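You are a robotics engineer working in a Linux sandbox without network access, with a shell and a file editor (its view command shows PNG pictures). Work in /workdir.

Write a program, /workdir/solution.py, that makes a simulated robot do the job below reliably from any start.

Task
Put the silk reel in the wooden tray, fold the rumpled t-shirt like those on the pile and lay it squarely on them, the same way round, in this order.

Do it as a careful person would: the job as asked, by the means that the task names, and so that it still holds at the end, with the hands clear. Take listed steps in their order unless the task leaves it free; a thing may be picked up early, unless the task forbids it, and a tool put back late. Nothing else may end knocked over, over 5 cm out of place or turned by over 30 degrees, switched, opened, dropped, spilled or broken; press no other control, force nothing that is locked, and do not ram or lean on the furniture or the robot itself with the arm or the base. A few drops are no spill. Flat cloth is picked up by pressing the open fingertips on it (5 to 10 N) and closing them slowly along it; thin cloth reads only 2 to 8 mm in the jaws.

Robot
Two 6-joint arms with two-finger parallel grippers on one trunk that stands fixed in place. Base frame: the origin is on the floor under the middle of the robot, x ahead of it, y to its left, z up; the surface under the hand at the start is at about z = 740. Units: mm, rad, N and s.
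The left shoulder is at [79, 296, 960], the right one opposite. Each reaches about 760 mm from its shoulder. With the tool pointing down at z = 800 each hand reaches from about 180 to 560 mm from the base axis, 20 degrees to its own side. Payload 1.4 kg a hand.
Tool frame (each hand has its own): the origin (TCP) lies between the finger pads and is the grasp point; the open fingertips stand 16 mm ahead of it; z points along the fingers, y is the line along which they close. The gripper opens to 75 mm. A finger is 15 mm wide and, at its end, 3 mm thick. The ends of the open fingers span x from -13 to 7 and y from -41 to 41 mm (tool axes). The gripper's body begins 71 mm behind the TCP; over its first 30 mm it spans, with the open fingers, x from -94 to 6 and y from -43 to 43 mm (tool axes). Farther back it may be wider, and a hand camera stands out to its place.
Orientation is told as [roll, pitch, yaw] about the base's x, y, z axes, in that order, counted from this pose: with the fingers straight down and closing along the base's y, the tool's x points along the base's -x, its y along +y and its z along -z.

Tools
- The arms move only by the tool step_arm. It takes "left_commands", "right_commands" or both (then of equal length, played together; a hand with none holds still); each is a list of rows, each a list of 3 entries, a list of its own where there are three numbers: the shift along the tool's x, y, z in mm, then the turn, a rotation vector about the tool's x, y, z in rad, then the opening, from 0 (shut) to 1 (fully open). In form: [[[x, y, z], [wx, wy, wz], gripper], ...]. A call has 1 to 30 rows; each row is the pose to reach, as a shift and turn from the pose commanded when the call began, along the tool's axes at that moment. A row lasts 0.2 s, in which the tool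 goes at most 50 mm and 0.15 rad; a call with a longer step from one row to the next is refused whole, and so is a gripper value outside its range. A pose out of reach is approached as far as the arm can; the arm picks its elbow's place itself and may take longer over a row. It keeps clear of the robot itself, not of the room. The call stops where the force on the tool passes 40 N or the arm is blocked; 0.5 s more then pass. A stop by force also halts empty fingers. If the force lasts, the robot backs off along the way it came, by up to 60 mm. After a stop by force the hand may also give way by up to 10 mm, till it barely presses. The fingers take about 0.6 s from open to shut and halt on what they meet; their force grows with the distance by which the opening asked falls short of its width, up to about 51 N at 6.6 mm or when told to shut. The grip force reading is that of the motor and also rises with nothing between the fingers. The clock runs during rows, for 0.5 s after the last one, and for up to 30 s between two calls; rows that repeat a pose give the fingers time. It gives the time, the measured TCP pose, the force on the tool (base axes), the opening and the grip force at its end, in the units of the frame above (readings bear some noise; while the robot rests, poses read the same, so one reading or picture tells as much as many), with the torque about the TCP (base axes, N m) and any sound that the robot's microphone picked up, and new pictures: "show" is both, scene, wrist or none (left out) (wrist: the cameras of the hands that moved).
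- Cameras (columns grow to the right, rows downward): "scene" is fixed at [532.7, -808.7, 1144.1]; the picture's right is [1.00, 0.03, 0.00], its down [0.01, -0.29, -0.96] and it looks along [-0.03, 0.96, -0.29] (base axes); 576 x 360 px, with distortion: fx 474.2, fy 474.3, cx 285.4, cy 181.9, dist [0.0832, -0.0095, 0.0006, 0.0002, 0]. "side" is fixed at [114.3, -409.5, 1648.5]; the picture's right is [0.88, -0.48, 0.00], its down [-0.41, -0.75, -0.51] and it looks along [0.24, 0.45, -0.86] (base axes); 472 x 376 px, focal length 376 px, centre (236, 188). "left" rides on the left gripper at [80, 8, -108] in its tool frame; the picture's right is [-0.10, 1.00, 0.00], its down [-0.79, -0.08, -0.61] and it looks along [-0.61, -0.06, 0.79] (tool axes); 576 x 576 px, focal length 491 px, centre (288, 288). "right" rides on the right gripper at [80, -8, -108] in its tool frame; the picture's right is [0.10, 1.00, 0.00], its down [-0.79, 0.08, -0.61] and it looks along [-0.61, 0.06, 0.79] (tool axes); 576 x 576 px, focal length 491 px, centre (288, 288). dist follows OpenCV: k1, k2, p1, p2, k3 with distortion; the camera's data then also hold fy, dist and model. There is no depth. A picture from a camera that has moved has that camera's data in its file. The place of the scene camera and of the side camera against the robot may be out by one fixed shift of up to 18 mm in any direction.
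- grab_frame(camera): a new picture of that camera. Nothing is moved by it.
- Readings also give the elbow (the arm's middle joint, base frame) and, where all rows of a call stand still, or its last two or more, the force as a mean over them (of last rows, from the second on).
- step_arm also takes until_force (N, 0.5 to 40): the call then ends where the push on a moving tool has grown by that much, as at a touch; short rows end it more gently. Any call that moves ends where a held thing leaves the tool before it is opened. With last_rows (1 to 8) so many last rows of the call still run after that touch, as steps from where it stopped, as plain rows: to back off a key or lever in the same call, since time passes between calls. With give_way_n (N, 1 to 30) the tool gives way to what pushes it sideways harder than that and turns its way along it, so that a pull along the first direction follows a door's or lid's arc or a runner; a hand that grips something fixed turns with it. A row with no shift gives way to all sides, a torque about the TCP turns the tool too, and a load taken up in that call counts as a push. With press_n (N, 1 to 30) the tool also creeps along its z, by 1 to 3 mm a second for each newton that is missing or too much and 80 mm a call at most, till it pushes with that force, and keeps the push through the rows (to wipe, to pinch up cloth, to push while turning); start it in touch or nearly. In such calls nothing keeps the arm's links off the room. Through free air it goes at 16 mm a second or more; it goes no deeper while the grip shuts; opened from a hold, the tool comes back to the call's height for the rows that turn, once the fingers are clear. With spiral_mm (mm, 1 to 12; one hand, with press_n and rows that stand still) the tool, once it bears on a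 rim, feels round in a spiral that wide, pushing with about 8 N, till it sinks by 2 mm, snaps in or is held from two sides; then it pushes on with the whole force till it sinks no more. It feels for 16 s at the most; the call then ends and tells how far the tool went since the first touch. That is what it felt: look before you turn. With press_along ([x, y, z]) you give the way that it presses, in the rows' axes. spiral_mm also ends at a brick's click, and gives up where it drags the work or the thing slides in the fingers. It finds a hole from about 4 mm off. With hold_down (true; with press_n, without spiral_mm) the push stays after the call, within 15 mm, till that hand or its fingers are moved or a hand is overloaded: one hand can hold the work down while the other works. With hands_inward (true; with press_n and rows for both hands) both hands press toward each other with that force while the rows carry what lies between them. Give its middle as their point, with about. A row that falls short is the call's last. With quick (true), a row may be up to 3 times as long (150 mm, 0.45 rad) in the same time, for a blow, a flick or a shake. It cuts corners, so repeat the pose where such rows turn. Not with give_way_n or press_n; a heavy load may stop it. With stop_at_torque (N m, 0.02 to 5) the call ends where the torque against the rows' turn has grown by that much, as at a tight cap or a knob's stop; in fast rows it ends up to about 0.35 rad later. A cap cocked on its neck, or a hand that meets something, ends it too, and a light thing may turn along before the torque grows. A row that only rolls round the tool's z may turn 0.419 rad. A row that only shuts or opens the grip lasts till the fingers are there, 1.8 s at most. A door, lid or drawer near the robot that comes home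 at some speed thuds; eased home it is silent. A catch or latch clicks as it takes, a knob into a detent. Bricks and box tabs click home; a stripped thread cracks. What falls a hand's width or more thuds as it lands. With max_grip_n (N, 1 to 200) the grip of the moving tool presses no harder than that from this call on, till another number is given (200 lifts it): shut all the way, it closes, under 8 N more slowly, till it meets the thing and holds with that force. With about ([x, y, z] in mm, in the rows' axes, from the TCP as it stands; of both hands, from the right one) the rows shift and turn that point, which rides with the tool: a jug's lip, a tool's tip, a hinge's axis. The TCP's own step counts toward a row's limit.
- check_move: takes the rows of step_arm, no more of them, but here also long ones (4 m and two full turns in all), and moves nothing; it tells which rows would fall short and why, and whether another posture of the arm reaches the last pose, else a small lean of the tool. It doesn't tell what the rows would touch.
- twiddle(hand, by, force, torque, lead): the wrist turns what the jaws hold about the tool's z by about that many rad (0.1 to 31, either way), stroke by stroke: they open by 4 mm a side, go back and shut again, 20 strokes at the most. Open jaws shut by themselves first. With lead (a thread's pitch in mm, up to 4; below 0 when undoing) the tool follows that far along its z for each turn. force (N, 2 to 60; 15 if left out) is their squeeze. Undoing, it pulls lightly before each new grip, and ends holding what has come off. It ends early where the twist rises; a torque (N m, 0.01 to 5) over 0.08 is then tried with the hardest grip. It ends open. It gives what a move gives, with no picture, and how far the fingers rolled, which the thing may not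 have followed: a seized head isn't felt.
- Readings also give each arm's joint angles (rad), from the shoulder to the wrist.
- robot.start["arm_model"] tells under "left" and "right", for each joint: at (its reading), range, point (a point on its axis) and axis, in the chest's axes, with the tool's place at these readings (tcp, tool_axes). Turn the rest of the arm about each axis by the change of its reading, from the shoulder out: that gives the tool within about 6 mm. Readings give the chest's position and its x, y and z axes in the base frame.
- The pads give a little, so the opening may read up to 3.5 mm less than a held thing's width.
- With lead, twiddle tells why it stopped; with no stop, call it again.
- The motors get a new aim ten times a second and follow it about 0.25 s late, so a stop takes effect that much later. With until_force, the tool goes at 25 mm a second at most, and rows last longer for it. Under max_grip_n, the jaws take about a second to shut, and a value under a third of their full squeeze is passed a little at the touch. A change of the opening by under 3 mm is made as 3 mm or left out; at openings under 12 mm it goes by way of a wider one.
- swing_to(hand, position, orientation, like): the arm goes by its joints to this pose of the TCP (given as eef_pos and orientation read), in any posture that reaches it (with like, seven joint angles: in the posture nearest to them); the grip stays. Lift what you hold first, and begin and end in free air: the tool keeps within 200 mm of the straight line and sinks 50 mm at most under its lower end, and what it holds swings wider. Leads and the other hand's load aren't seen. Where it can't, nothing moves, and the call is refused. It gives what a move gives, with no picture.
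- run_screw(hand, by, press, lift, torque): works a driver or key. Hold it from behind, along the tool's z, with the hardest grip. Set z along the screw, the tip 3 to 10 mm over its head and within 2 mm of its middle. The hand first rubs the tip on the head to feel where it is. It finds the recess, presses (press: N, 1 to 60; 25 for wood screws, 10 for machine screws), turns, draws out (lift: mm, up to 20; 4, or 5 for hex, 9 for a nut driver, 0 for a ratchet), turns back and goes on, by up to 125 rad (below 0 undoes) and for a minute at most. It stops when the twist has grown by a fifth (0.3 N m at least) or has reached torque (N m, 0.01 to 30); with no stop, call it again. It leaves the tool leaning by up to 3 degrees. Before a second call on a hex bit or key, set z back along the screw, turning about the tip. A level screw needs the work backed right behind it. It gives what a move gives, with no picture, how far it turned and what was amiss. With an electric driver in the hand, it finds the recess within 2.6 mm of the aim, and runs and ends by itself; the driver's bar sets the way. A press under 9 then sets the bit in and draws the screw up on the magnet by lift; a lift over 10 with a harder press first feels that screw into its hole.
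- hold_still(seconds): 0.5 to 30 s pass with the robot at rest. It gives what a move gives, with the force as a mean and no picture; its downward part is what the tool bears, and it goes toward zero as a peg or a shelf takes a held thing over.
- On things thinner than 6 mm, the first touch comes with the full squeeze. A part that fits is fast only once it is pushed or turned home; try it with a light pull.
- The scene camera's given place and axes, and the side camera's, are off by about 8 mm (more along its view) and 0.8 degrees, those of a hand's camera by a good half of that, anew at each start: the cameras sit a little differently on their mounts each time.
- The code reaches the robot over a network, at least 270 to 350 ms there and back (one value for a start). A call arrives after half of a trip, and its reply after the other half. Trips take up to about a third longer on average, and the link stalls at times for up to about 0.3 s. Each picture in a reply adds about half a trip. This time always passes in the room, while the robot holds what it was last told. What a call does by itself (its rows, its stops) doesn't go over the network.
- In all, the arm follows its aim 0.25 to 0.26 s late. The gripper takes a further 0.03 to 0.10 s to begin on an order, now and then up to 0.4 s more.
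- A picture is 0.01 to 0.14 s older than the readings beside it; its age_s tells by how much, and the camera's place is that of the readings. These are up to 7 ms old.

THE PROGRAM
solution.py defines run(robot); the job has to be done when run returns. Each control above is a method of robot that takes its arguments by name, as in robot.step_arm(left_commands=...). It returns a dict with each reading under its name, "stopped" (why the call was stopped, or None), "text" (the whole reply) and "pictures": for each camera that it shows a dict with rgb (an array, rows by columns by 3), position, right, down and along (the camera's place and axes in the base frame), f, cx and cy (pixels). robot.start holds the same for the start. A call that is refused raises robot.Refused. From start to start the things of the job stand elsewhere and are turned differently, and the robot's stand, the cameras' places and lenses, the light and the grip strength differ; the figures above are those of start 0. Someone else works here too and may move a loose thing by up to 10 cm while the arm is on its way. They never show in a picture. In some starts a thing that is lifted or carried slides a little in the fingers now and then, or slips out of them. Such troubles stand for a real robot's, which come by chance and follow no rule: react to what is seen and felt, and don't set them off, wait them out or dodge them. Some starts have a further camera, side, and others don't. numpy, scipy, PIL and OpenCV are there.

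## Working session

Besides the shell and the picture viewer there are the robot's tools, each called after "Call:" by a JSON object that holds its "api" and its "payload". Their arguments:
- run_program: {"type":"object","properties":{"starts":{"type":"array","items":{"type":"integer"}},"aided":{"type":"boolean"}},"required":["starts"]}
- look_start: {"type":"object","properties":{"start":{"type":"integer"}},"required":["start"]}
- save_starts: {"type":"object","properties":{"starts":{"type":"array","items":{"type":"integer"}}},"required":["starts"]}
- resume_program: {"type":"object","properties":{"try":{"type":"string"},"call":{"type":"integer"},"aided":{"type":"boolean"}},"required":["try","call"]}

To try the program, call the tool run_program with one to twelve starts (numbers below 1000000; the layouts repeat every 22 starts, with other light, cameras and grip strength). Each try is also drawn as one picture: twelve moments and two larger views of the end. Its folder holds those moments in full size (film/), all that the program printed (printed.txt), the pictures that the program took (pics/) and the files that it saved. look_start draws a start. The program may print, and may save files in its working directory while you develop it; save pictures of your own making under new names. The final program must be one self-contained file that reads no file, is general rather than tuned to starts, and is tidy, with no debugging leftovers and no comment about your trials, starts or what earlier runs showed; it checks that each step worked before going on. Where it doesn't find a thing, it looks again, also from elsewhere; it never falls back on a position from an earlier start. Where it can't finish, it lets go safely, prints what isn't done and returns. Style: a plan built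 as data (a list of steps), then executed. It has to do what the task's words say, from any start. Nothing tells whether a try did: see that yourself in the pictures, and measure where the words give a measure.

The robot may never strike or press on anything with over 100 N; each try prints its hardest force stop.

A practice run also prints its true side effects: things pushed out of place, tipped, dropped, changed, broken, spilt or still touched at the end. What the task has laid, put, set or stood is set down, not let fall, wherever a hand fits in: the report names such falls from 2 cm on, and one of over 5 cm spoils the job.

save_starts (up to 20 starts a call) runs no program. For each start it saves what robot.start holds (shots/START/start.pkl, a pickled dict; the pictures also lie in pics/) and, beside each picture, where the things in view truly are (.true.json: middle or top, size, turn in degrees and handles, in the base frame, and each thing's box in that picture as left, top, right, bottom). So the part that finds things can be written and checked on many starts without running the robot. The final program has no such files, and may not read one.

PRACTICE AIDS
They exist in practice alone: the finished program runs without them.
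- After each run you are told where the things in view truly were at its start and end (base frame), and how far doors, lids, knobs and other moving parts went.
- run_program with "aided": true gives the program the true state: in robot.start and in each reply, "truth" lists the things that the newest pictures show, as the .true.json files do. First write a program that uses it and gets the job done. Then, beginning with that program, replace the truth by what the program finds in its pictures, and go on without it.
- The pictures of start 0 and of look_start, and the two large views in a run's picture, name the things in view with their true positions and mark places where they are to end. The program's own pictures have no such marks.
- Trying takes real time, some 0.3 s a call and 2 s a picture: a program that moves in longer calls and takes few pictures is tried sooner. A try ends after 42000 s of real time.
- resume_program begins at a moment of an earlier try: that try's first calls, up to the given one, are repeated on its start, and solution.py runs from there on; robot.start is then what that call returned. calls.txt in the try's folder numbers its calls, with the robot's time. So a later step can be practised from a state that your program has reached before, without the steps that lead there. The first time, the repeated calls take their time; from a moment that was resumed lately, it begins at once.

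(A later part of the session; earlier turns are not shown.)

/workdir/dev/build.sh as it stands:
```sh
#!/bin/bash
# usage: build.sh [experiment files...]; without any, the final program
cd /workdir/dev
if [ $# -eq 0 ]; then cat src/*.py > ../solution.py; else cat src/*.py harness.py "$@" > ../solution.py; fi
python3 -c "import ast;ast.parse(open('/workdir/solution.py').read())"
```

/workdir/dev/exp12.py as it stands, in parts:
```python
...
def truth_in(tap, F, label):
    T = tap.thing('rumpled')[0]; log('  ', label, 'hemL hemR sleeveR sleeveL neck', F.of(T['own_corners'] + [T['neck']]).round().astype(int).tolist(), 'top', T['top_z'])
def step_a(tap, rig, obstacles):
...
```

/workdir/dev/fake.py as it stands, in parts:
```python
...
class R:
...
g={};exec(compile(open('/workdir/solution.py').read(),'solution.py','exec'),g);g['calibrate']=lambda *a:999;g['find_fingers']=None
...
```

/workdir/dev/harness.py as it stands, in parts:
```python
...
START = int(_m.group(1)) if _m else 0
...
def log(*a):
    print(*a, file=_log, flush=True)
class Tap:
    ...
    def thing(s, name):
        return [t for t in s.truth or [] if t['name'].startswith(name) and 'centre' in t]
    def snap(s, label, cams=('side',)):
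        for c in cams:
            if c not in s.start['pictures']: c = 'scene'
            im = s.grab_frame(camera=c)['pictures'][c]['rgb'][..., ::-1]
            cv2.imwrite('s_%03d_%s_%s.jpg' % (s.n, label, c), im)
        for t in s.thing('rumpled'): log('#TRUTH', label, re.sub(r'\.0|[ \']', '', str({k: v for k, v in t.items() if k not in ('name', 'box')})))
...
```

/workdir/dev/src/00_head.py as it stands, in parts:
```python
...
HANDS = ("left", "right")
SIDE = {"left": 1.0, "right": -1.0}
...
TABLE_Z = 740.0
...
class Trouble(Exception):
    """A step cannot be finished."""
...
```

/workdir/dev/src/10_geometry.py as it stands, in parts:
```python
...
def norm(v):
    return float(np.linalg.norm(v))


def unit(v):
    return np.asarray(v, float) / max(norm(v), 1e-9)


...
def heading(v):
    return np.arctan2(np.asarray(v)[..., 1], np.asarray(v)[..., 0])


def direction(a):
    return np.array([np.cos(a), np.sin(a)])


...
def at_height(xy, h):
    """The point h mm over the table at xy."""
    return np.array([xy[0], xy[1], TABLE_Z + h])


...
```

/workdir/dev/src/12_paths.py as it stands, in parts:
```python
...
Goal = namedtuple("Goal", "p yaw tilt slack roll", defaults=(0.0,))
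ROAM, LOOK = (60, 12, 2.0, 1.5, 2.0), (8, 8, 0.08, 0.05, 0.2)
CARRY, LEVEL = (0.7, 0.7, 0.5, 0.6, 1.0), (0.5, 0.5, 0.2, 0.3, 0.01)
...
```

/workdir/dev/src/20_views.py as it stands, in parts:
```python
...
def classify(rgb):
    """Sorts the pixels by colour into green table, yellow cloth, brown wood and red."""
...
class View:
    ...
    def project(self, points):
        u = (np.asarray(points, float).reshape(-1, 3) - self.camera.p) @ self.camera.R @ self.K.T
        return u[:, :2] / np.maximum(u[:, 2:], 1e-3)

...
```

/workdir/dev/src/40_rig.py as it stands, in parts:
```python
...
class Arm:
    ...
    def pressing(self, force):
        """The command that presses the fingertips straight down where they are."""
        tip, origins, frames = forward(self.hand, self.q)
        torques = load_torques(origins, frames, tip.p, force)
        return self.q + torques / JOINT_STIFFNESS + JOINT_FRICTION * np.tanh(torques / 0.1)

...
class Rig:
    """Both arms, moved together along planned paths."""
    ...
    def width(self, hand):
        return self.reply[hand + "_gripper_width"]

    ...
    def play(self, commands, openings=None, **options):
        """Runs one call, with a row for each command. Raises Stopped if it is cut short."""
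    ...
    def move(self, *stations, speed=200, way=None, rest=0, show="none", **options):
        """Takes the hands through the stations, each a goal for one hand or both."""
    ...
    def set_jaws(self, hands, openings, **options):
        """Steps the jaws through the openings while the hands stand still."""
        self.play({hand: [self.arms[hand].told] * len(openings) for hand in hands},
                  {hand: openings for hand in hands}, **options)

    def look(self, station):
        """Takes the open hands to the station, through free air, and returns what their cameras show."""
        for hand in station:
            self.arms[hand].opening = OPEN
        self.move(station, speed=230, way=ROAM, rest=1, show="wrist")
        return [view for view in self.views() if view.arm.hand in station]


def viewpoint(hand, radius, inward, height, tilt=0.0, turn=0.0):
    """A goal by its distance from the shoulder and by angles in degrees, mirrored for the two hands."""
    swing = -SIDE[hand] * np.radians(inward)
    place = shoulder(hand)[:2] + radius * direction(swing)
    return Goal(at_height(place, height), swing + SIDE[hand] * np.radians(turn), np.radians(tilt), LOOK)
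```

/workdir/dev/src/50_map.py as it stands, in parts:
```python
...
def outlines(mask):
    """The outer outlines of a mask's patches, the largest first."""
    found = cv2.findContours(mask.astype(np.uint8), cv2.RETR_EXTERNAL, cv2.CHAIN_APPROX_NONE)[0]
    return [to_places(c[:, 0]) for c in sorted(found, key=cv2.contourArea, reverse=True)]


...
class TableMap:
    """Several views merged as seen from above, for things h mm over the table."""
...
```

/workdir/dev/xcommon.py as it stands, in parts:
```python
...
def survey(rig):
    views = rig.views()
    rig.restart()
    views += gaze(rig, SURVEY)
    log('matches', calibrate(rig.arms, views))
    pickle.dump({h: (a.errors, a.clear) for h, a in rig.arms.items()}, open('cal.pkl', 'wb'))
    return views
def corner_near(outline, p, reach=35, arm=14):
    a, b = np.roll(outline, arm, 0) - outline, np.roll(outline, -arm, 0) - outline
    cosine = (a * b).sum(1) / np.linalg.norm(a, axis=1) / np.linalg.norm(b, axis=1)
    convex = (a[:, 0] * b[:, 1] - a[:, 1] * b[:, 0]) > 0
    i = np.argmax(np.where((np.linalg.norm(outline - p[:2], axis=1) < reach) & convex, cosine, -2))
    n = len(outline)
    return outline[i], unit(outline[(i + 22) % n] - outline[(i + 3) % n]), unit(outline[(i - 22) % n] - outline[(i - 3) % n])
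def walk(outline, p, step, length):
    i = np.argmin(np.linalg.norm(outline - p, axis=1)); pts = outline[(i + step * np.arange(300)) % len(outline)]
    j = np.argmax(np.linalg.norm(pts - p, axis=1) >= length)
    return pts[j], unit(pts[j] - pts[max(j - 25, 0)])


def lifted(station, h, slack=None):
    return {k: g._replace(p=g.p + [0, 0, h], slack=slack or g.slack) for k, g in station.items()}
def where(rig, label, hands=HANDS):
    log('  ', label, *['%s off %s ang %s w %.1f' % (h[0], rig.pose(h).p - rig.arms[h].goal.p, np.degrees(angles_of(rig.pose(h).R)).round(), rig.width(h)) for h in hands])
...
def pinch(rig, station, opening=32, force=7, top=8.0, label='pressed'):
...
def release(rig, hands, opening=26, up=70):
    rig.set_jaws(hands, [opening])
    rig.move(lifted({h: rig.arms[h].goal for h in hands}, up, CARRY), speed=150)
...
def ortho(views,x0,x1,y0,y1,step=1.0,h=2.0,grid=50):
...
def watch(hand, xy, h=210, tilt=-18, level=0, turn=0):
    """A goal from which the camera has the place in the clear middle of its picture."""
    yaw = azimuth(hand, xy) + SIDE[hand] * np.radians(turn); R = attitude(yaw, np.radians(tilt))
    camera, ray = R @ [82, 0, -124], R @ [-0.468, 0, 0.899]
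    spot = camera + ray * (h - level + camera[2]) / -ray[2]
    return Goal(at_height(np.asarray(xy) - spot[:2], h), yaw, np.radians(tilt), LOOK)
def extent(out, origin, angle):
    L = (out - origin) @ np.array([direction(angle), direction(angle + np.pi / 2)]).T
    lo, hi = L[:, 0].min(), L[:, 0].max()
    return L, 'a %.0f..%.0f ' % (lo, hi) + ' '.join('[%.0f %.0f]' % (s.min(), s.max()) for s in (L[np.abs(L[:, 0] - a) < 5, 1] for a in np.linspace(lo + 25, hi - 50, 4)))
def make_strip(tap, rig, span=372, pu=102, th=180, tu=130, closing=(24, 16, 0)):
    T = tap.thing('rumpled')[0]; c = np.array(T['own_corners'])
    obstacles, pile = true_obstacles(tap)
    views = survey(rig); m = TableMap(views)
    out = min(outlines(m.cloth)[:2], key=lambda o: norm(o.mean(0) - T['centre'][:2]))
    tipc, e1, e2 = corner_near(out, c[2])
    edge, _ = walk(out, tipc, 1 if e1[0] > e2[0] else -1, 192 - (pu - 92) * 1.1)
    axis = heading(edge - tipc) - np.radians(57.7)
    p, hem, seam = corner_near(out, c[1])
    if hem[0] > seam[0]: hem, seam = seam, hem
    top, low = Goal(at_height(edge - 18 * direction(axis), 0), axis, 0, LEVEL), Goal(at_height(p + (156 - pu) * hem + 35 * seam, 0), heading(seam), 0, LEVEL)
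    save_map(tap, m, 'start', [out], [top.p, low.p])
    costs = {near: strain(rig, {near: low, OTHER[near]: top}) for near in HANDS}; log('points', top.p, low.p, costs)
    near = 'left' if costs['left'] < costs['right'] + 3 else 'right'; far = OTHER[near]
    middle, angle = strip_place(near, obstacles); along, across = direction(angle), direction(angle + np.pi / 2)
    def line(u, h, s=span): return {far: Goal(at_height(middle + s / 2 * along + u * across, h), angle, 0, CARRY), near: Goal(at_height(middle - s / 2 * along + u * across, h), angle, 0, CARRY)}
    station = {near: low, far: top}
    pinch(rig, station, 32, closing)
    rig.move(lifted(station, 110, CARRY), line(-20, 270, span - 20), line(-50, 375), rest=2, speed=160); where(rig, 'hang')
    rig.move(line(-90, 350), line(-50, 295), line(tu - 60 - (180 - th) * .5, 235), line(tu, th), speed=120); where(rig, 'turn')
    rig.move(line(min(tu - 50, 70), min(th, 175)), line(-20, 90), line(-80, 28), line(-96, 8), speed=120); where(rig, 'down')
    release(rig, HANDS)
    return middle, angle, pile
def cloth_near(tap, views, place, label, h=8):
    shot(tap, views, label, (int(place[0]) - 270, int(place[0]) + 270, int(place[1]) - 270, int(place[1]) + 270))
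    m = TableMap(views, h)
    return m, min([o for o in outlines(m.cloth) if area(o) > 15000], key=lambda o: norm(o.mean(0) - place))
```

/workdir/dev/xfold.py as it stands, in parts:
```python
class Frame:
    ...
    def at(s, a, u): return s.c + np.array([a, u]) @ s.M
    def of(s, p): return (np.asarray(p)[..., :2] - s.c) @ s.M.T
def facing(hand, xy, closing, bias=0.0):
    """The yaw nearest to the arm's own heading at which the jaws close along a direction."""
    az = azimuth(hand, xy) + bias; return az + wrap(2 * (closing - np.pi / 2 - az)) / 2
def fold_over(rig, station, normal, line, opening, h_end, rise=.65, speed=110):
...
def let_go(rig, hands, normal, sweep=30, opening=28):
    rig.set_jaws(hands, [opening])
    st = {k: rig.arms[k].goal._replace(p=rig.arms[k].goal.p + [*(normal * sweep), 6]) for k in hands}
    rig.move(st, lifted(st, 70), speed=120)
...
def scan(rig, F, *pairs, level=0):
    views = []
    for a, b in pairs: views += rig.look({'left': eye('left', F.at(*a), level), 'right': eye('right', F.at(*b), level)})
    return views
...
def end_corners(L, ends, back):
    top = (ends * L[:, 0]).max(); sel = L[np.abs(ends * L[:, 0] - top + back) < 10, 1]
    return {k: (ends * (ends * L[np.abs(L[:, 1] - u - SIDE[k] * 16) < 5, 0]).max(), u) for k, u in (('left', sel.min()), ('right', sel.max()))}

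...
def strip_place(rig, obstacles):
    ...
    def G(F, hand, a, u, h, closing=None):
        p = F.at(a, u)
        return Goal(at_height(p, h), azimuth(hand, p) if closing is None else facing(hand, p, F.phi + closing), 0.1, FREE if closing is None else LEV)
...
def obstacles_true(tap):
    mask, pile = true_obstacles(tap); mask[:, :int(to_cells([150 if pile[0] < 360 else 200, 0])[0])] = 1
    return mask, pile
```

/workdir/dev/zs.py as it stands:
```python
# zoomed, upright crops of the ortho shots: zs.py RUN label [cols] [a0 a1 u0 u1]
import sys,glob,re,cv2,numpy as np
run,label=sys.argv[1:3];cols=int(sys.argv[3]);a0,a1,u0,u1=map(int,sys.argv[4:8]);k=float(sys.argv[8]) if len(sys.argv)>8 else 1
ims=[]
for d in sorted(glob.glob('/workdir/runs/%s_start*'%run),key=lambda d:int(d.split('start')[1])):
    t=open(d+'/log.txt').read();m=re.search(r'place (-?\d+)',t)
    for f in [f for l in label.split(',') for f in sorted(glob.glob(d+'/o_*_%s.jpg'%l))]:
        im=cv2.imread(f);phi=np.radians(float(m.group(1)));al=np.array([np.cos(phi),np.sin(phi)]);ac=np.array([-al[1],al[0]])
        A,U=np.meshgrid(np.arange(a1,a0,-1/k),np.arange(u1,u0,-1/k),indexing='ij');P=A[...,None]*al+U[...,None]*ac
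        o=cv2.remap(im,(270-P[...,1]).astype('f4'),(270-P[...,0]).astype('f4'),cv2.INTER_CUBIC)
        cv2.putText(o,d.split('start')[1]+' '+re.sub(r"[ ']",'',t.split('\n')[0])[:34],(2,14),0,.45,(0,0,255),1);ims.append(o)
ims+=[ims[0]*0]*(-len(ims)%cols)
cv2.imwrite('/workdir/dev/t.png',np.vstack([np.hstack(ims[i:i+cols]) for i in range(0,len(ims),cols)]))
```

View /workdir/dev/t.png

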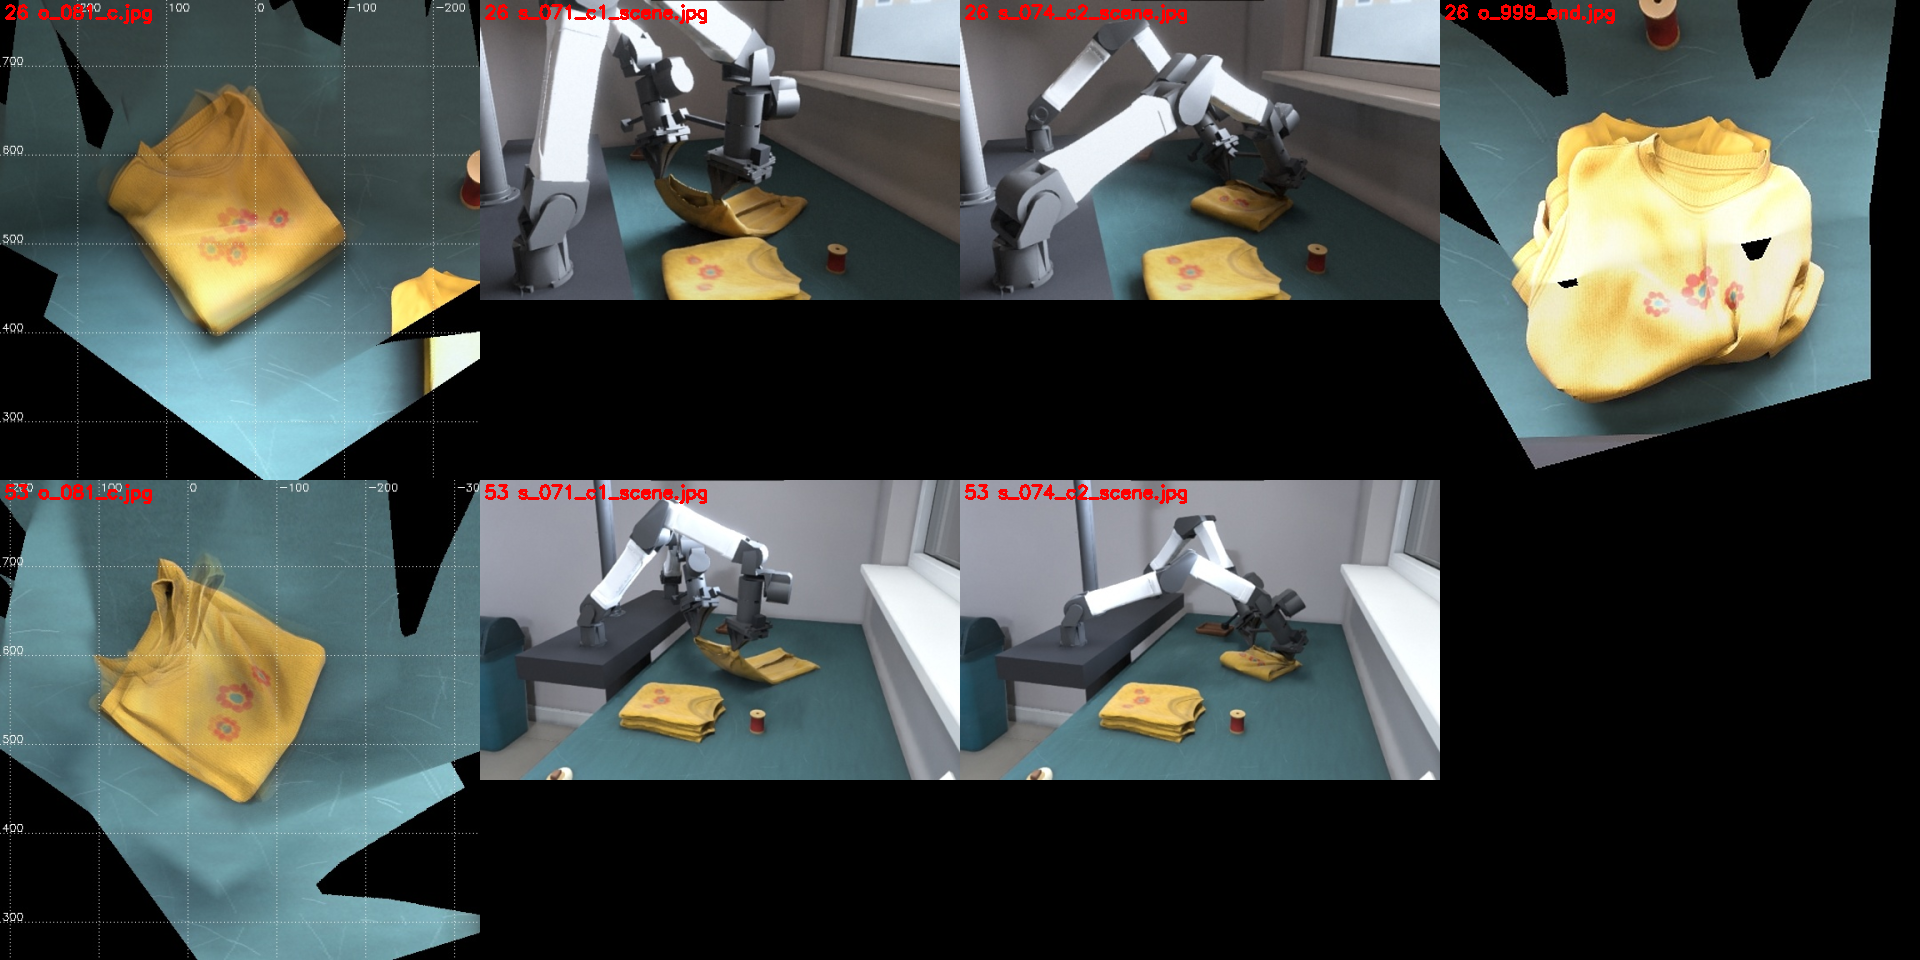

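```bash
cd /workdir/runs; for s in 21 38 53 48 8 16 31 26 9 60; do echo "== $s $(head -1 014_start$s/log.txt | cut -c1-10) $(grep -h '^place' 014_start$s/log.txt | cut -c1-28) $(grep -h '^tip' 014_start$s/log.txt)"; grep -h '^   [AB] \|^   [ab] hem\|^edge' 014_start$s/log.txt | sed 's/off \[[^]]*\]//g; s/hemL hemR sleeveR sleeveL neck//' | tr '\n' ' ' | tr -s ' '; echo; done; cd ../dev; python3 zs.py 014 a 6 -250 250 -270 130 0.8
```

```text
== 21 ('third',  place -125.0 [540. -10.] cos tip [ 108.9 -245.1] low [  26.  -196.4] corner [-219.6 -165.8]
 A r ang [ 4. 30.] w 4.0 l ang [-11. 18.] w 3.6 a [[-233, -163], [-226, 30], [113, -70], [100, -251], [196, -12]] top 761.0 edge [ -6.8 100.8] B r ang [21. 0.] w 2.9 l ang [52. 1.] w 5.0 b [[-223, -56], [-228, -1], [115, -80], [86, 60], [196, -19]] top 775.0 
== 38 ('third',  place -125.0 [540. -10.] cos tip [ 151.3 -250.3] low [ -59.5 -180.8] corner [-198.3 -191.9]
 A r ang [-5. 9.] w 3.0 l ang [-19. -3.] w 3.0 a [[-216, -161], [-219, 62], [118, -48], [132, -235], [207, 15]] top 761.0 edge [ -8.1 100.9] B r ang [32. -1.] w 2.3 l ang [50. -4.] w 2.3 b [[-206, -14], [-228, 18], [116, -55], [117, 56], [202, 13]] top 770.0 
== 53 ('third',  place -125.0 [540. -30.] cos tip [ 129.  -256.3] low [  35.1 -204.2] corner [-212.1 -174.6]
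 A r ang [-11. 2.] w 4.5 l ang [-22. -18.] w 2.4 a [[-213, -156], [-186, 41], [128, -58], [128, -245], [216, -1]] top 765.0 edge [-3.3 99.9] B r ang [24. 0.] w 2.4 l ang [53. -4.] w 2.4 b [[-203, -37], [-190, 21], [126, -62], [111, 26], [214, -8]] top 774.0 
== 48 ('third',  place -145.0 [520.  50.] cos tip [ 130.4 -236.5] low [  54.9 -198.9] corner [-199.8 -184.3]
 A r ang [ 8. 27.] w 2.2 l ang [-21. -6.] w 2.9 a [[-203, -141], [-171, 57], [112, -56], [119, -209], [193, 23]] top 771.0 edge [ -5.5 101.8] B r ang [ 6. 15.] w 1.8 l ang [31. 14.] w 2.2 b [[-184, -4], [-180, 24], [114, -65], [116, -4], [196, 15]] top 776.0 
== 8 ('mid', (1 place -145.0 [520. 110.] cos tip [  91.1 -256.3] low [   6.9 -202.3] corner [-233.9 -166.5]
 A r ang [25. 30.] w 4.0 l ang [-34. -3.] w 3.2 a [[-232, -167], [-201, 18], [117, -59], [98, -254], [197, -18]] top 760.0 edge [-4. 97.5] B r ang [21. 43.] w 2.0 l ang [27. 38.] w 2.2 b [[-230, -61], [-204, -6], [115, -70], [106, 32], [193, -28]] top 767.0 
== 16 ('mid', (2 place -145.0 [520.  10.] cos tip [ 130.3 -246.6] low [  40.2 -194.4] corner [-207.2 -170.3]
 A r ang [-4. 11.] w 2.9 l ang [-20. -3.] w 2.0 a [[-217, -157], [-210, 41], [128, -51], [119, -233], [203, 13]] top 760.0 edge [-4.7 95.4] B r ang [2. 7.] w 5.2 l ang [31. 16.] w 2.3 b [[-211, -28], [-214, 17], [129, -50], [123, 49], [201, 16]] top 773.0 
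== 31 ('mid', (6 place -135.0 [540.  10.] cos tip [ 141.5 -245.3] low [  41.1 -206.4] corner [-211.8 -175.5]
 A r ang [-11. 2.] w 3.0 l ang [-24. -17.] w 4.5 a [[-209, -165], [-209, 49], [126, -55], [132, -245], [216, -1]] top 760.0 edge [-3.5 98.8] B r ang [22. 3.] w 2.8 l ang [44. 8.] w 5.2 b [[-201, -31], [-215, 20], [122, -66], [129, 6], [211, -9]] top 780.0 
== 26 ('mid', (1 place -145.0 [520.  50.] cos tip [ 120.3 -243.4] low [  39.  -199.9] corner [-213.3 -189.1]
 A r ang [10. 26.] w 2.4 l ang [-17. -3.] w 2.7 a [[-213, -132], [-181, 51], [104, -51], [110, -210], [210, 20]] top 762.0 edge [ -5.5 110.6] B r ang [ 6. 20.] w 1.9 l ang [31. 18.] w 2.2 b [[-200, -5], [-188, 14], [106, -67], [103, -22], [208, 9]] top 772.0 
== 9 ('tip', (1 place -145.0 [520.  10.] cos tip [ 114.1 -249.8] low [  33.8 -200.9] corner [-216.6 -169.4]
 A r ang [-12. 1.] w 2.9 l ang [-23. -18.] w 2.6 a [[-215, -151], [-180, 42], [126, -53], [106, -230], [208, 0]] top 764.0 edge [ -4.3 103.3] B r ang [32. 6.] w 2.1 l ang [30. 19.] w 2.1 b [[-206, -45], [-184, 15], [123, -62], [112, 23], [207, -7]] top 785.0 
== 60 ('tip', (1 place -135.0 [540.  10.] cos tip [ 108.3 -242.2] low [ -57.9 -175.4] corner [-209.1 -181.5]
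 A r ang [-4. 9.] w 2.4 l ang [-17. -3.] w 2.0 a [[-221, -153], [-185, 49], [120, -35], [83, -214], [195, 11]] top 763.0 edge [ -4.9 104.5] B r ang [42. 1.] w 2.4 l ang [42. 8.] w 2.8 b [[-215, -23], [-191, 16], [119, -46], [87, 8], [199, 1]] top 779.0 
```

View /workdir/dev/t.png

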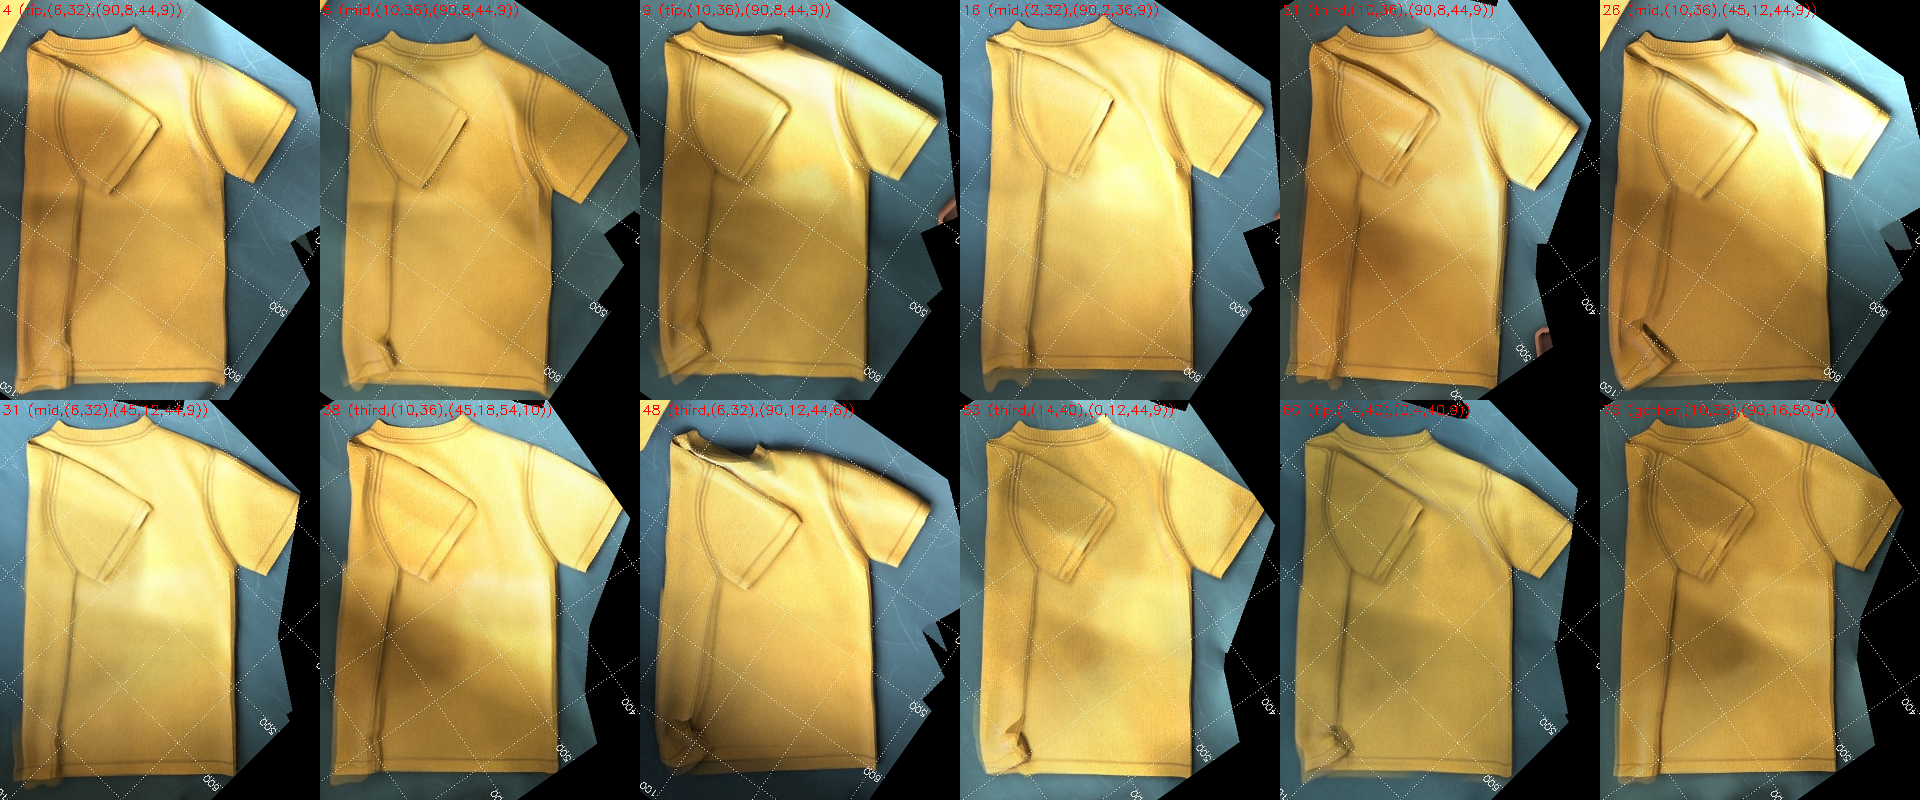

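```bash
cd /workdir/dev; cat > xgrip.py <<'E'
Spot = namedtuple('Spot', 'goal out inset opening level')
def edge_along(view, place, out, level, reach=40):
    """How far from the place the cloth ends in the direction out, or None."""
    steps, sides = np.arange(-reach, reach + 1.0), np.arange(-5, 6.0)
    points = place + steps[:, None, None] * out + sides[:, None] * [-out[1], out[0]]
    pixels = view.project(np.dstack([points, np.full(points.shape[:2], TABLE_Z + level)])).reshape(points.shape).astype(np.float32)
    share = cv2.remap(classify(view.rgb).cloth.astype(np.float32), pixels, None, cv2.INTER_LINEAR).mean(axis=1)
    bare = np.flatnonzero(share < 0.5)
    return steps[bare[0]] - 0.5 if len(bare) and bare[0] > 0 else None
def press_and_close(rig, station, force, top, label):
    rig.move(lifted(station, top + 6), speed=150)
    rig.move(station, speed=100)
    rig.play({h: [rig.arms[h].told + (rig.arms[h].pressing(force) - rig.arms[h].told) * s for s in [.2, .4, .6, .8, 1, 1]] for h in station})
    n = int(max(rig.arms[h].opening for h in station) - 14 + 7) // 8
    rig.play({h: [rig.arms[h].told] * (n + 1) for h in station}, {h: list(np.linspace(rig.arms[h].opening, 14, n + 1)[1:]) + [0] for h in station})
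    where(rig, label, station)
def pinch2(tap, rig, spots, force=7, top=8, label='', least=1.2):
    station = {}
    for attempt in range(3):
        for h, s in spots.items(): rig.arms[h].opening = s.opening + 6 * attempt
        rig.move(lifted({h: s.goal for h, s in spots.items()}, 85), way=ROAM if attempt == 0 else None, rest=1, show='wrist')
        for view in rig.views():
            h = view.arm.hand
            if h not in spots: continue
            s = spots[h]; edge = edge_along(view, s.goal.p[:2] + s.inset * s.out, s.out, s.level) if s.inset is not None else None
            log('   refine', label, h, edge)
            station[h] = s.goal._replace(p=s.goal.p + [*(((edge or 0) - 6 * attempt) * s.out), 0])
            im = view.rgb[..., ::-1].copy()
            for side in (-1, 1): cv2.drawMarker(im, tuple(int(v) for v in view.project(at_height(station[h].p[:2] + side * view.arm.opening / 2 * direction(s.goal.yaw + np.pi / 2), s.level))[0]), (255, 0, 0), 0, 8, 1)
            cv2.imwrite('p_%03d_%s%s.jpg' % (tap.n, label, h[0]), im[:288, 144:432])
        press_and_close(rig, {h: station[h] for h in spots}, force, top, label)
        spots = {h: s for h, s in spots.items() if rig.width(h) < least}
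        if not spots: return station
        rig.set_jaws(list(spots), [20]); rig.move(lifted({h: station[h] for h in spots}, 30))
    raise Trouble('no cloth')
def spot(hand, place, out, inset, opening, level=3, closing=None, slack=LEVEL):
    xy = place - inset * out
    return Spot(Goal(at_height(xy, 0), facing(hand, xy, heading(out) if closing is None else closing), 0.1, slack), out, inset, opening, level)
def truth_in(tap, F, label):
    T = tap.thing('rumpled')[0]; P = F.of(T['own_corners'] + [T['neck']]); log('  ', label, 'TRUE', str(P.round().astype(int).tolist()).replace(' ', ''), 'top', T['top_z']); return P
def keep(tap, rig, label, *state):
    pickle.dump(({h: (a.errors, a.clear, a.opening) for h, a in rig.arms.items()}, [(s.c, s.phi) if isinstance(s, Frame) else s for s in state]), open('state_%s.pkl' % label, 'wb')); log('STATE', label, tap.n)
E
cat > exp13.py <<'E'
# A (hem inset), B sleeve (down the cuff, inset, opening), C (inset, opening), D (inset, opening, force, from fold)
VARIANTS = {9: (22, (25, 8, 22), (13, 22), (22, 40, 9, 180)), 31: (22, (25, 13, 22), (16, 26), (8, 44, 9, 180)), 53: (35, (35, 6, 26), (10, 22), (14, 50, 12, 180)), 75: (22, (15, 8, 22), (18, 30), (22, 40, 5, 180)),
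            16: (22, (25, 4, 24), (13, 22), (16, 28, 9, 180)), 38: (28, (35, 12, 20), (16, 26), (2, 40, 9, 180)), 60: (22, (25, 8, 22), (11, 18), (28, 52, 9, 180)),
            4: (22, (25, 8, 22), (13, 22), (10, 32, 9, 180)), 26: (28, (35, 13, 22), (16, 26), (22, 40, 14, 180)), 48: (22, (15, 6, 26), (13, 22), (8, 44, 5, 180)), 8: (22, (25, 8, 22), (16, 26), (22, 40, 9, 165)), 21: (28, (25, 8, 22), (13, 22), (14, 40, 9, 180))}
def step_a(tap, rig, obstacles, tab):
    pu, span = 102, 372 + 35 - tab
    T = tap.thing('rumpled')[0]; c = np.array(T['own_corners'])
    views = survey(rig); m = TableMap(views); F = strip_place(rig, obstacles)
    out = min(outlines(m.cloth)[:2], key=lambda o: norm(o.mean(0) - T['centre'][:2]))
    tipc, e1, e2 = corner_near(out, c[2])
    edge, _ = walk(out, tipc, 1 if e1[0] > e2[0] else -1, 192 - (pu - 92) * 1.1)
    axis = heading(edge - tipc) - np.radians(57.7)
    p, hem, seam = corner_near(out, c[1])
    if hem[0] > seam[0]: hem, seam = seam, hem
    station = {'right': Goal(at_height(edge - 18 * direction(axis), 0), axis, 0, LEVEL), 'left': Goal(at_height(p + (156 - pu) * hem + tab * seam, 0), heading(seam), 0, LEVEL)}
    pinch(rig, station, label='A')
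    def line(G, u, h, s=span): return {'right': Goal(at_height(G.at(186, u), h), G.phi, 0, CARRY), 'left': Goal(at_height(G.at(186 - s, u), h), G.phi, 0, CARRY)}
    mid = (station['left'].p + station['right'].p)[:2] / 2; phi0 = heading(station['right'].p - station['left'].p); hang = F.at(0, -262)
    turn = [line(Frame(mid + (hang - mid) * s ** 2 + np.array([50, -40]) * np.sin(np.pi * s), phi0 + (F.phi - phi0) * s), 0, h, span - 10) for s, h in ((0.03, 270), (.15, 375), (.3, 375), (.45, 375), (.6, 375), (.8, 375), (1, 375))]
    rig.move(lifted(station, 110, CARRY), *turn, rest=3, speed=160); where(rig, 'hang'); tap.snap('hang', ('scene',))
    rig.move(line(F, -260, 350), line(F, -192, 290), line(F, -70, 190), line(F, 30, 90), line(F, 75, 28), line(F, 88, 8), speed=120); where(rig, 'down')
    release(rig, HANDS, 20)
    views = scan(rig, F, ((-160, -90), (170, 40)), ((130, -150), (-120, 50)), ((0, -90), (20, 160))); m, out = cloth_near(tap, views, F.c, 'a', 4)
    L, text = extent(out, F.c, F.phi); log('laid', text); truth_in(tap, F, 'a')
    edge = np.polyfit(*L[(L[:, 1] > 55) & (np.abs(L[:, 0]) < 170)].T, 1)
    return Frame(F.at(0, edge[1] - 92), F.phi + edge[0]), out
def step_b(tap, rig, F, out, down, inset, opening):
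    along, across = F.M; L = F.of(out)
    sleeve = L[(L[:, 1] < -175) & (L[:, 0] > -30)]
    tip, corner = (F.at(*P[np.argmax(P @ d)]) for P, d in ((sleeve, (.25, -1)), (L, (-1, -1))))
    cuff = np.array([-0.85, 0.52]) @ F.M; outward = np.array([-0.52, -0.85]) @ F.M
    spots = {'right': spot('right', tip + down * cuff, unit(outward - across), inset, opening), 'left': spot('left', corner + 18 * along, -across, 10, 26)}
    station = pinch2(tap, rig, spots, label='B')
    fold_over(rig, station, across, F.at(0, -94) @ across, opening - 2, 16)
    let_go(rig, HANDS, across, 25, 22)
    views = scan(rig, F, ((-160, -40), (170, 40)), ((150, -60), (-120, 50)), ((0, -40), (20, 180))); m, out = cloth_near(tap, views, F.c, 'b', 8)
    L, text = extent(out, F.c, F.phi); log('strip', text); truth_in(tap, F, 'b')
    return L
def step_c(tap, rig, F, L, inset, opening, target=-80):
    along, across = F.M
    hem = np.median(L[(L[:, 0] < L[:, 0].min() + 25) & (np.abs(L[:, 1]) < 60), 0]); C = end_corners(L, 1, 60)
    station = pinch2(tap, rig, {k: spot(k, F.at(c[0], c[1] + SIDE[k] * 14), along, inset, opening, 6) for k, c in C.items()}, 8, 14, 'S')
    a0 = np.mean([F.of(g.p)[0] for g in station.values()]); length = a0 - opening / 2 - hem
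    def hold(a, h, tilt=0): return {k: g._replace(p=at_height(g.p[:2] + (a - a0) * along, h), slack=CARRY, tilt=tilt) for k, g in station.items()}
    far = target + length - 70; log('drag to %.0f length %.0f hem %.0f' % (far, length, hem))
    rig.move(hold(a0, 40), hold(a0 + (far - a0) * .3, 110), hold(far, 130), speed=100, rest=1); where(rig, 'dragged'); tap.snap('c1', ('scene',))
    end = truth_in(tap, F, 'dragged')[:2, 0].min() - 12 + 35
    rig.move(*[hold(far + (end - far) * s, h, .4 * s) for s, h in ((.15, 150), (.35, 155), (.55, 135), (.75, 95), (.9, 55), (1, 22))], speed=100); where(rig, 'folded %.0f' % end); tap.snap('c2', ('scene',)); truth_in(tap, F, 'folded')
    let_go(rig, HANDS, -along, 25, 22)
    F = Frame(F.at(end + 75, 0), F.phi)
    views = scan(rig, F, ((-70, -60), (70, 90)), ((70, -90), (-70, 60))); m, out = cloth_near(tap, views, F.c, 'c', 14)
    L, text = extent(out, F.c, F.phi); log('half', text); truth_in(tap, F, 'c')
    return F, L
def step_d(tap, rig, F, L, pile, inset, opening, force, length):
    along, across = F.M
    u0 = (L[:, 1].min() + L[:, 1].max()) / 2; fold = np.median(L[(L[:, 0] > L[:, 0].max() - 25) & (np.abs(L[:, 1] - u0) < 60), 0])
    side = L[np.abs(L[:, 0] - fold + length) < 8, 1]; u0 = (side.min() + side.max()) / 2
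    station = pinch2(tap, rig, {k: spot(k, F.at(fold - length, u), -SIDE[k] * across, inset, opening, 12) for k, u in (('left', side.min()), ('right', side.max()))}, force, 26, 'D')
    c1 = F.at(fold - length, u0); half = (np.ptp(side) / 2 - inset - opening / 2) + 2; log('held half %.0f' % half, 'at %.0f' % (fold - length))
    def hold(c, h, t=-np.pi, tilt=.6): return {k: Goal(at_height(Frame(c, t).at(0, -SIDE[k] * max(half, np.ptp(side) / 2 - inset - 8)), h), station[k].yaw - F.phi + t, tilt, CARRY) for k in HANDS}
    rig.move(hold(c1 + 10 * along, 60, F.phi), hold(c1 + 60 * along, 170, F.phi), hold(c1 + 100 * along, length + 75, F.phi), speed=120, rest=1); where(rig, 'hang'); tap.snap('d0', ('scene',))
    x0 = pile[0] - 110
    rig.move(hold((c1 + 100 * along + [x0 + 60, pile[1]]) / 2, length + 75), hold(np.array([x0 + 15, pile[1]]), length + 75), speed=150, rest=3); where(rig, 'over'); tap.snap('d1', ('scene',))
    rig.move(*[hold(np.array([x0 + x, pile[1]]), 42 + h, tilt=t) for x, h, t in ((15, length + 5, .6), (.35 * length, .88 * length, .6), (.72 * length, .58 * length, .5), (.95 * length, .28 * length, .4), (length, 18, .3))], speed=100); where(rig, 'laid')
    tap.snap('d2', ('scene',))
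    release(rig, HANDS, opening)
def finish(tap, rig, pile):
    views = rig.look({'left': viewpoint('left', 300, 0, 240), 'right': watch('right', pile + [70, 0], 240, -18, 50)}) [1:] + rig.look({'right': watch('right', pile - [70, 0], 230, -22, 50)})
    cv2.imwrite('o_999_end.jpg', ortho(views, int(pile[0]) - 200, int(pile[0]) + 200, int(pile[1]) - 200, int(pile[1]) + 200, h=66, grid=0)); tap.snap('end', ('scene',))
    truth_in(tap, Frame(pile, 0), 'end'); log('box', str((np.array(tap.thing('rumpled')[0]['corners'])[:, :2] - pile).astype(int).tolist()).replace(' ', ''))
def _run(robot):
    tap = Tap(robot); rig = Rig(tap); A, B, C, D = VARIANTS[START]; log(VARIANTS[START])
    obstacles, pile = obstacles_true(tap)
    F, out = step_a(tap, rig, obstacles, A); keep(tap, rig, 'a', F, out)
    L = step_b(tap, rig, F, out, *B); keep(tap, rig, 'b', F, L)
    F, L = step_c(tap, rig, F, L, *C); keep(tap, rig, 'c', F, L)
    step_d(tap, rig, F, L, pile, *D)
    finish(tap, rig, pile)
def run(robot):
    import traceback
    try: _run(robot)
    except Exception: log(traceback.format_exc()[-1500:])
E
./build.sh xcommon.py xfold.py xgrip.py exp13.py; cat fake.py; timeout 500 python3 fake.py 9; grep -v '^#' /tmp/dry_start9/log.txt | cut -c1-180 | tail -40
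```

```text
# dry run: ideal robot, pictures replayed; only to catch coding errors
import sys,os,pickle,numpy as np,json,glob
from scipy.spatial.transform import Rotation as Rot
s=int(sys.argv[1]);d=f'/tmp/dry_start{s}';os.makedirs(d,exist_ok=True);os.chdir(d)
if os.path.exists('log.txt'): os.remove('log.txt')
st=pickle.load(open(f'/workdir/shots/{s%22}/start.pkl','rb'));st['truth']=json.load(open(f'/workdir/shots/{s%22}/pics/000_side.true.json'))['things']
D=np.diag([-1.,1,-1])
class R:
    class Refused(Exception): pass
    start=st
    def __init__(s): s.r=dict(st)
    def step_arm(s,**k):
        r=dict(s.r);r['pictures']={}
        for h in('left','right'):
            if h+'_commands' in k:
                rows=k[h+'_commands'];assert 1<=len(rows)<=30
                a=np.array([[0,0,0]]+[x[0] for x in rows]);assert np.linalg.norm(np.diff(a,axis=0),axis=1).max()<=50,('step',a)
                w=Rot.from_rotvec([[0,0,0]]+[x[1] for x in rows]);assert (w[:-1].inv()*w[1:]).magnitude().max()<=.15,'turn'
                assert all(0<=x[2]<=1 for x in rows)
                A=Rot.from_euler('xyz',r[h+'_orientation']).as_matrix()@D
                r[h+'_eef_pos']=list(np.array(r[h+'_eef_pos'])+A@rows[-1][0]);r[h+'_orientation']=list(Rot.from_matrix(A@w[-1].as_matrix()@D).as_euler('xyz'))
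                r[h+'_gripper_width']=max(3,rows[-1][2]*75)
                if k.get('show')=='wrist':
                    p=st['pictures'][h];A0=Rot.from_euler('xyz',st[h+'_orientation']).as_matrix()@D;A=Rot.from_euler('xyz',r[h+'_orientation']).as_matrix()@D;T=A@A0.T
                    q=dict(p,position=np.array(r[h+'_eef_pos'])+T@(p['position']-st[h+'_eef_pos']),right=T@p['right'],down=T@p['down'],along=T@p['along'])
                    sys.path.insert(0,'/workdir/dev');from vis import project;import cv2
                    u,v=np.meshgrid(np.arange(576)-287.5,np.arange(576)-287.5);dd=u[...,None]*q['right']+v[...,None]*q['down']+491.1*q['along']
                    P=q['position']+dd*((742-q['position'][2])/np.minimum(dd[...,2:],-1));c=st['pictures']['side'];a,b=project(c,P)
                    q['rgb']=cv2.remap(c['rgb'],a.astype('f4'),b.astype('f4'),1);r['pictures'][h]=q
        s.r=r;return r
    def check_move(s,**k): return {'text':'every row is in reach'}
    def swing_to(s,**k): return dict(s.r,pictures={})
    def grab_frame(s,camera): return {'pictures':{camera:st['pictures'][camera]},'text':'','stopped':None}
    def hold_still(s,seconds): return dict(s.r,pictures={})
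g={};exec(compile(open('/workdir/solution.py').read(),'solution.py','exec'),g);g['calibrate']=lambda *a:999;g['find_fingers']=None
_A=g['Arm'].__init__
def init(s,*h):
    _A(s,*h);import cv2;s.clear=np.zeros((576,576),'u1');cv2.fillPoly(s.clear,[np.array(g['CLEAR_OF_GRIPPER'])],1);s.clear[:]=1
g['Arm'].__init__=init
g['run'](R())
(22, (25, 8, 22), (13, 22), (22, 40, 9, 180))
matches 999
place -125.0 [540. -30.] cost 0.0 [0.3 1.  0.  1.5 0.3 4.4 0. ] 478
   touch A r off [-10.2  -7.3 -29.9] ang [-9. -3.] w 32.0 l off [  7.7   3.3 -29.5] ang [-24. -19.] w 32.0
   A r off [-10.2  -7.3 -29.9] ang [-9. -3.] w 3.0 l off [  7.7   3.3 -29.5] ang [-24. -19.] w 3.0
   hang l off [ 2.1  2.1 -2.1] ang [-109.  -10.] w 3.0 r off [-0.   3.2 -0.8] ang [-49. -12.] w 3.0
   down l off [ 0.9  1.5 -4.4] ang [-114.   14.] w 3.0 r off [ 2.7 -2.8 -3.9] ang [-98.   2.] w 3.0
laid a -85..282 [-202 -95] [-240 19] [-277 34] [-282 36]
   a TRUE [[20,-291],[274,-264],[268,32],[-94,-215],[4,3]] top 794.0
Traceback (most recent call last):
  File "solution.py", line 1059, in run
    try: _run(robot)
         ~~~~^^^^^^^
  File "solution.py", line 1052, in _run
    F, out = step_a(tap, rig, obstacles, A); keep(tap, rig, 'a', F, out)
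             ~~~~~~^^^^^^^^^^^^^^^^^^^^^^^^
  File "solution.py", line 1003, in step_a
    edge = np.polyfit(*L[(L[:, 1] > 55) & (np.abs(L[:, 0]) < 170)].T, 1)
TypeError: expected non-empty vector for x
```

```bash
cd /workdir/dev; python3 - <<'E'
s=open('fake.py').read()
s=s.replace("g['run'](R())","""SH={'a':[(195,92),(220,57),(220,-57),(173,-140),(92,-255),(10,-193),(27,-159),(-220,-156),(-220,92)],'b':[(195,92),(220,57),(220,-57),(195,-92),(-220,-92),(-220,92)],'c':[(110,92),(110,-92),(-90,-92),(-112,-57),(-112,57),(-90,92)]}
if 'cloth_near' in g:
    _sp=g['strip_place'];PH=[0]
    def sp(*a): F=_sp(*a);PH[0]=F.phi;return F
    g['strip_place']=sp
    g['cloth_near']=lambda tap,views,place,label,h=8:(None,g['outlines'](g['painted'](place+np.array(SH[label[0]])@g['Frame'](place,PH[0]).M))[0])
    g['edge_along']=lambda *a,**k:0.0
    if 'truth_in' in g: g['truth_in']=lambda *a:np.array([[-70.,0]]*5)
g['run'](R())""")
open('fake.py','w').write(s)
E
timeout 500 python3 fake.py 9; grep -v '^#' /tmp/dry_start9/log.txt | cut -c1-150 | tail -24
```

```text
STATE a 39
   refine B left 0.0
   refine B right 0.0
   B r off [ -9.  -14.2 -24.3] ang [39.  2.] w 3.0 l off [-17.9   6.7 -31.2] ang [55.  2.] w 3.0
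   folded l off [ 1.4 -1.5 -4.4] ang [56. 11.] w 3.0 r off [ 2.  -0.4 -4.4] ang [38.  8.] w 3.0
strip a -221..221 [-93 93] [-93 93] [-93 93] [-94 93]
STATE b 58
   refine S left 0.0
   refine S right 0.0
   S l off [-25.4  34.6 -44.1] ang [-35.  14.] w 3.0 r off [-10.   -7.2 -31. ] ang [-36.  -6.] w 3.0
drag to 254 length 404 hem -220
   dragged l off [-2.8 -2.3  3.8] ang [-39.  27.] w 3.0 r off [-3.  -2.7  3.5] ang [-39.  -7.] w 3.0
   folded -47 l off [ 2.2 -0.1 -2.6] ang [-33.  41.] w 3.0 r off [ 0.5  1.7 -4.7] ang [-25.  16.] w 3.0
half a -113..111 [-93 92] [-93 92] [-93 92] [-92 93]
STATE c 79
   refine D left 0.0
   refine D right 0.0
   D l off [-17.2  21.6 -47.2] ang [ 63. -12.] w 3.0 r off [-51.8 -27.1 -68.2] ang [48. 22.] w 3.0
held half 53 at -70
   JUMP 0.75 (np.int64(0), np.int64(0), np.int64(4)) 9 [[-35, -45, -46, -47, -49, -50, -51, -50, -50], [27, 57, 56, 55, 55, 56, 54, 43, 40], [86, 95, 
   hang l off [-1.7 -2.7  8.5] ang [55. 37.] w 3.0 r off [-3.8  0.4  3. ] ang [56. 42.] w 3.0
   over l off [-2.9 -3.6 -3.4] ang [10. 19.] w 3.0 r off [-1.8 -1.5  1.1] ang [-8. 38.] w 3.0
   laid l off [ 1.9  0.3 -4.2] ang [ 2. 52.] w 3.0 r off [ 2.7 -0.8 -2.5] ang [ 2. 24.] w 3.0
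box [[69,592],[-171,314],[63,143],[219,424]]
```

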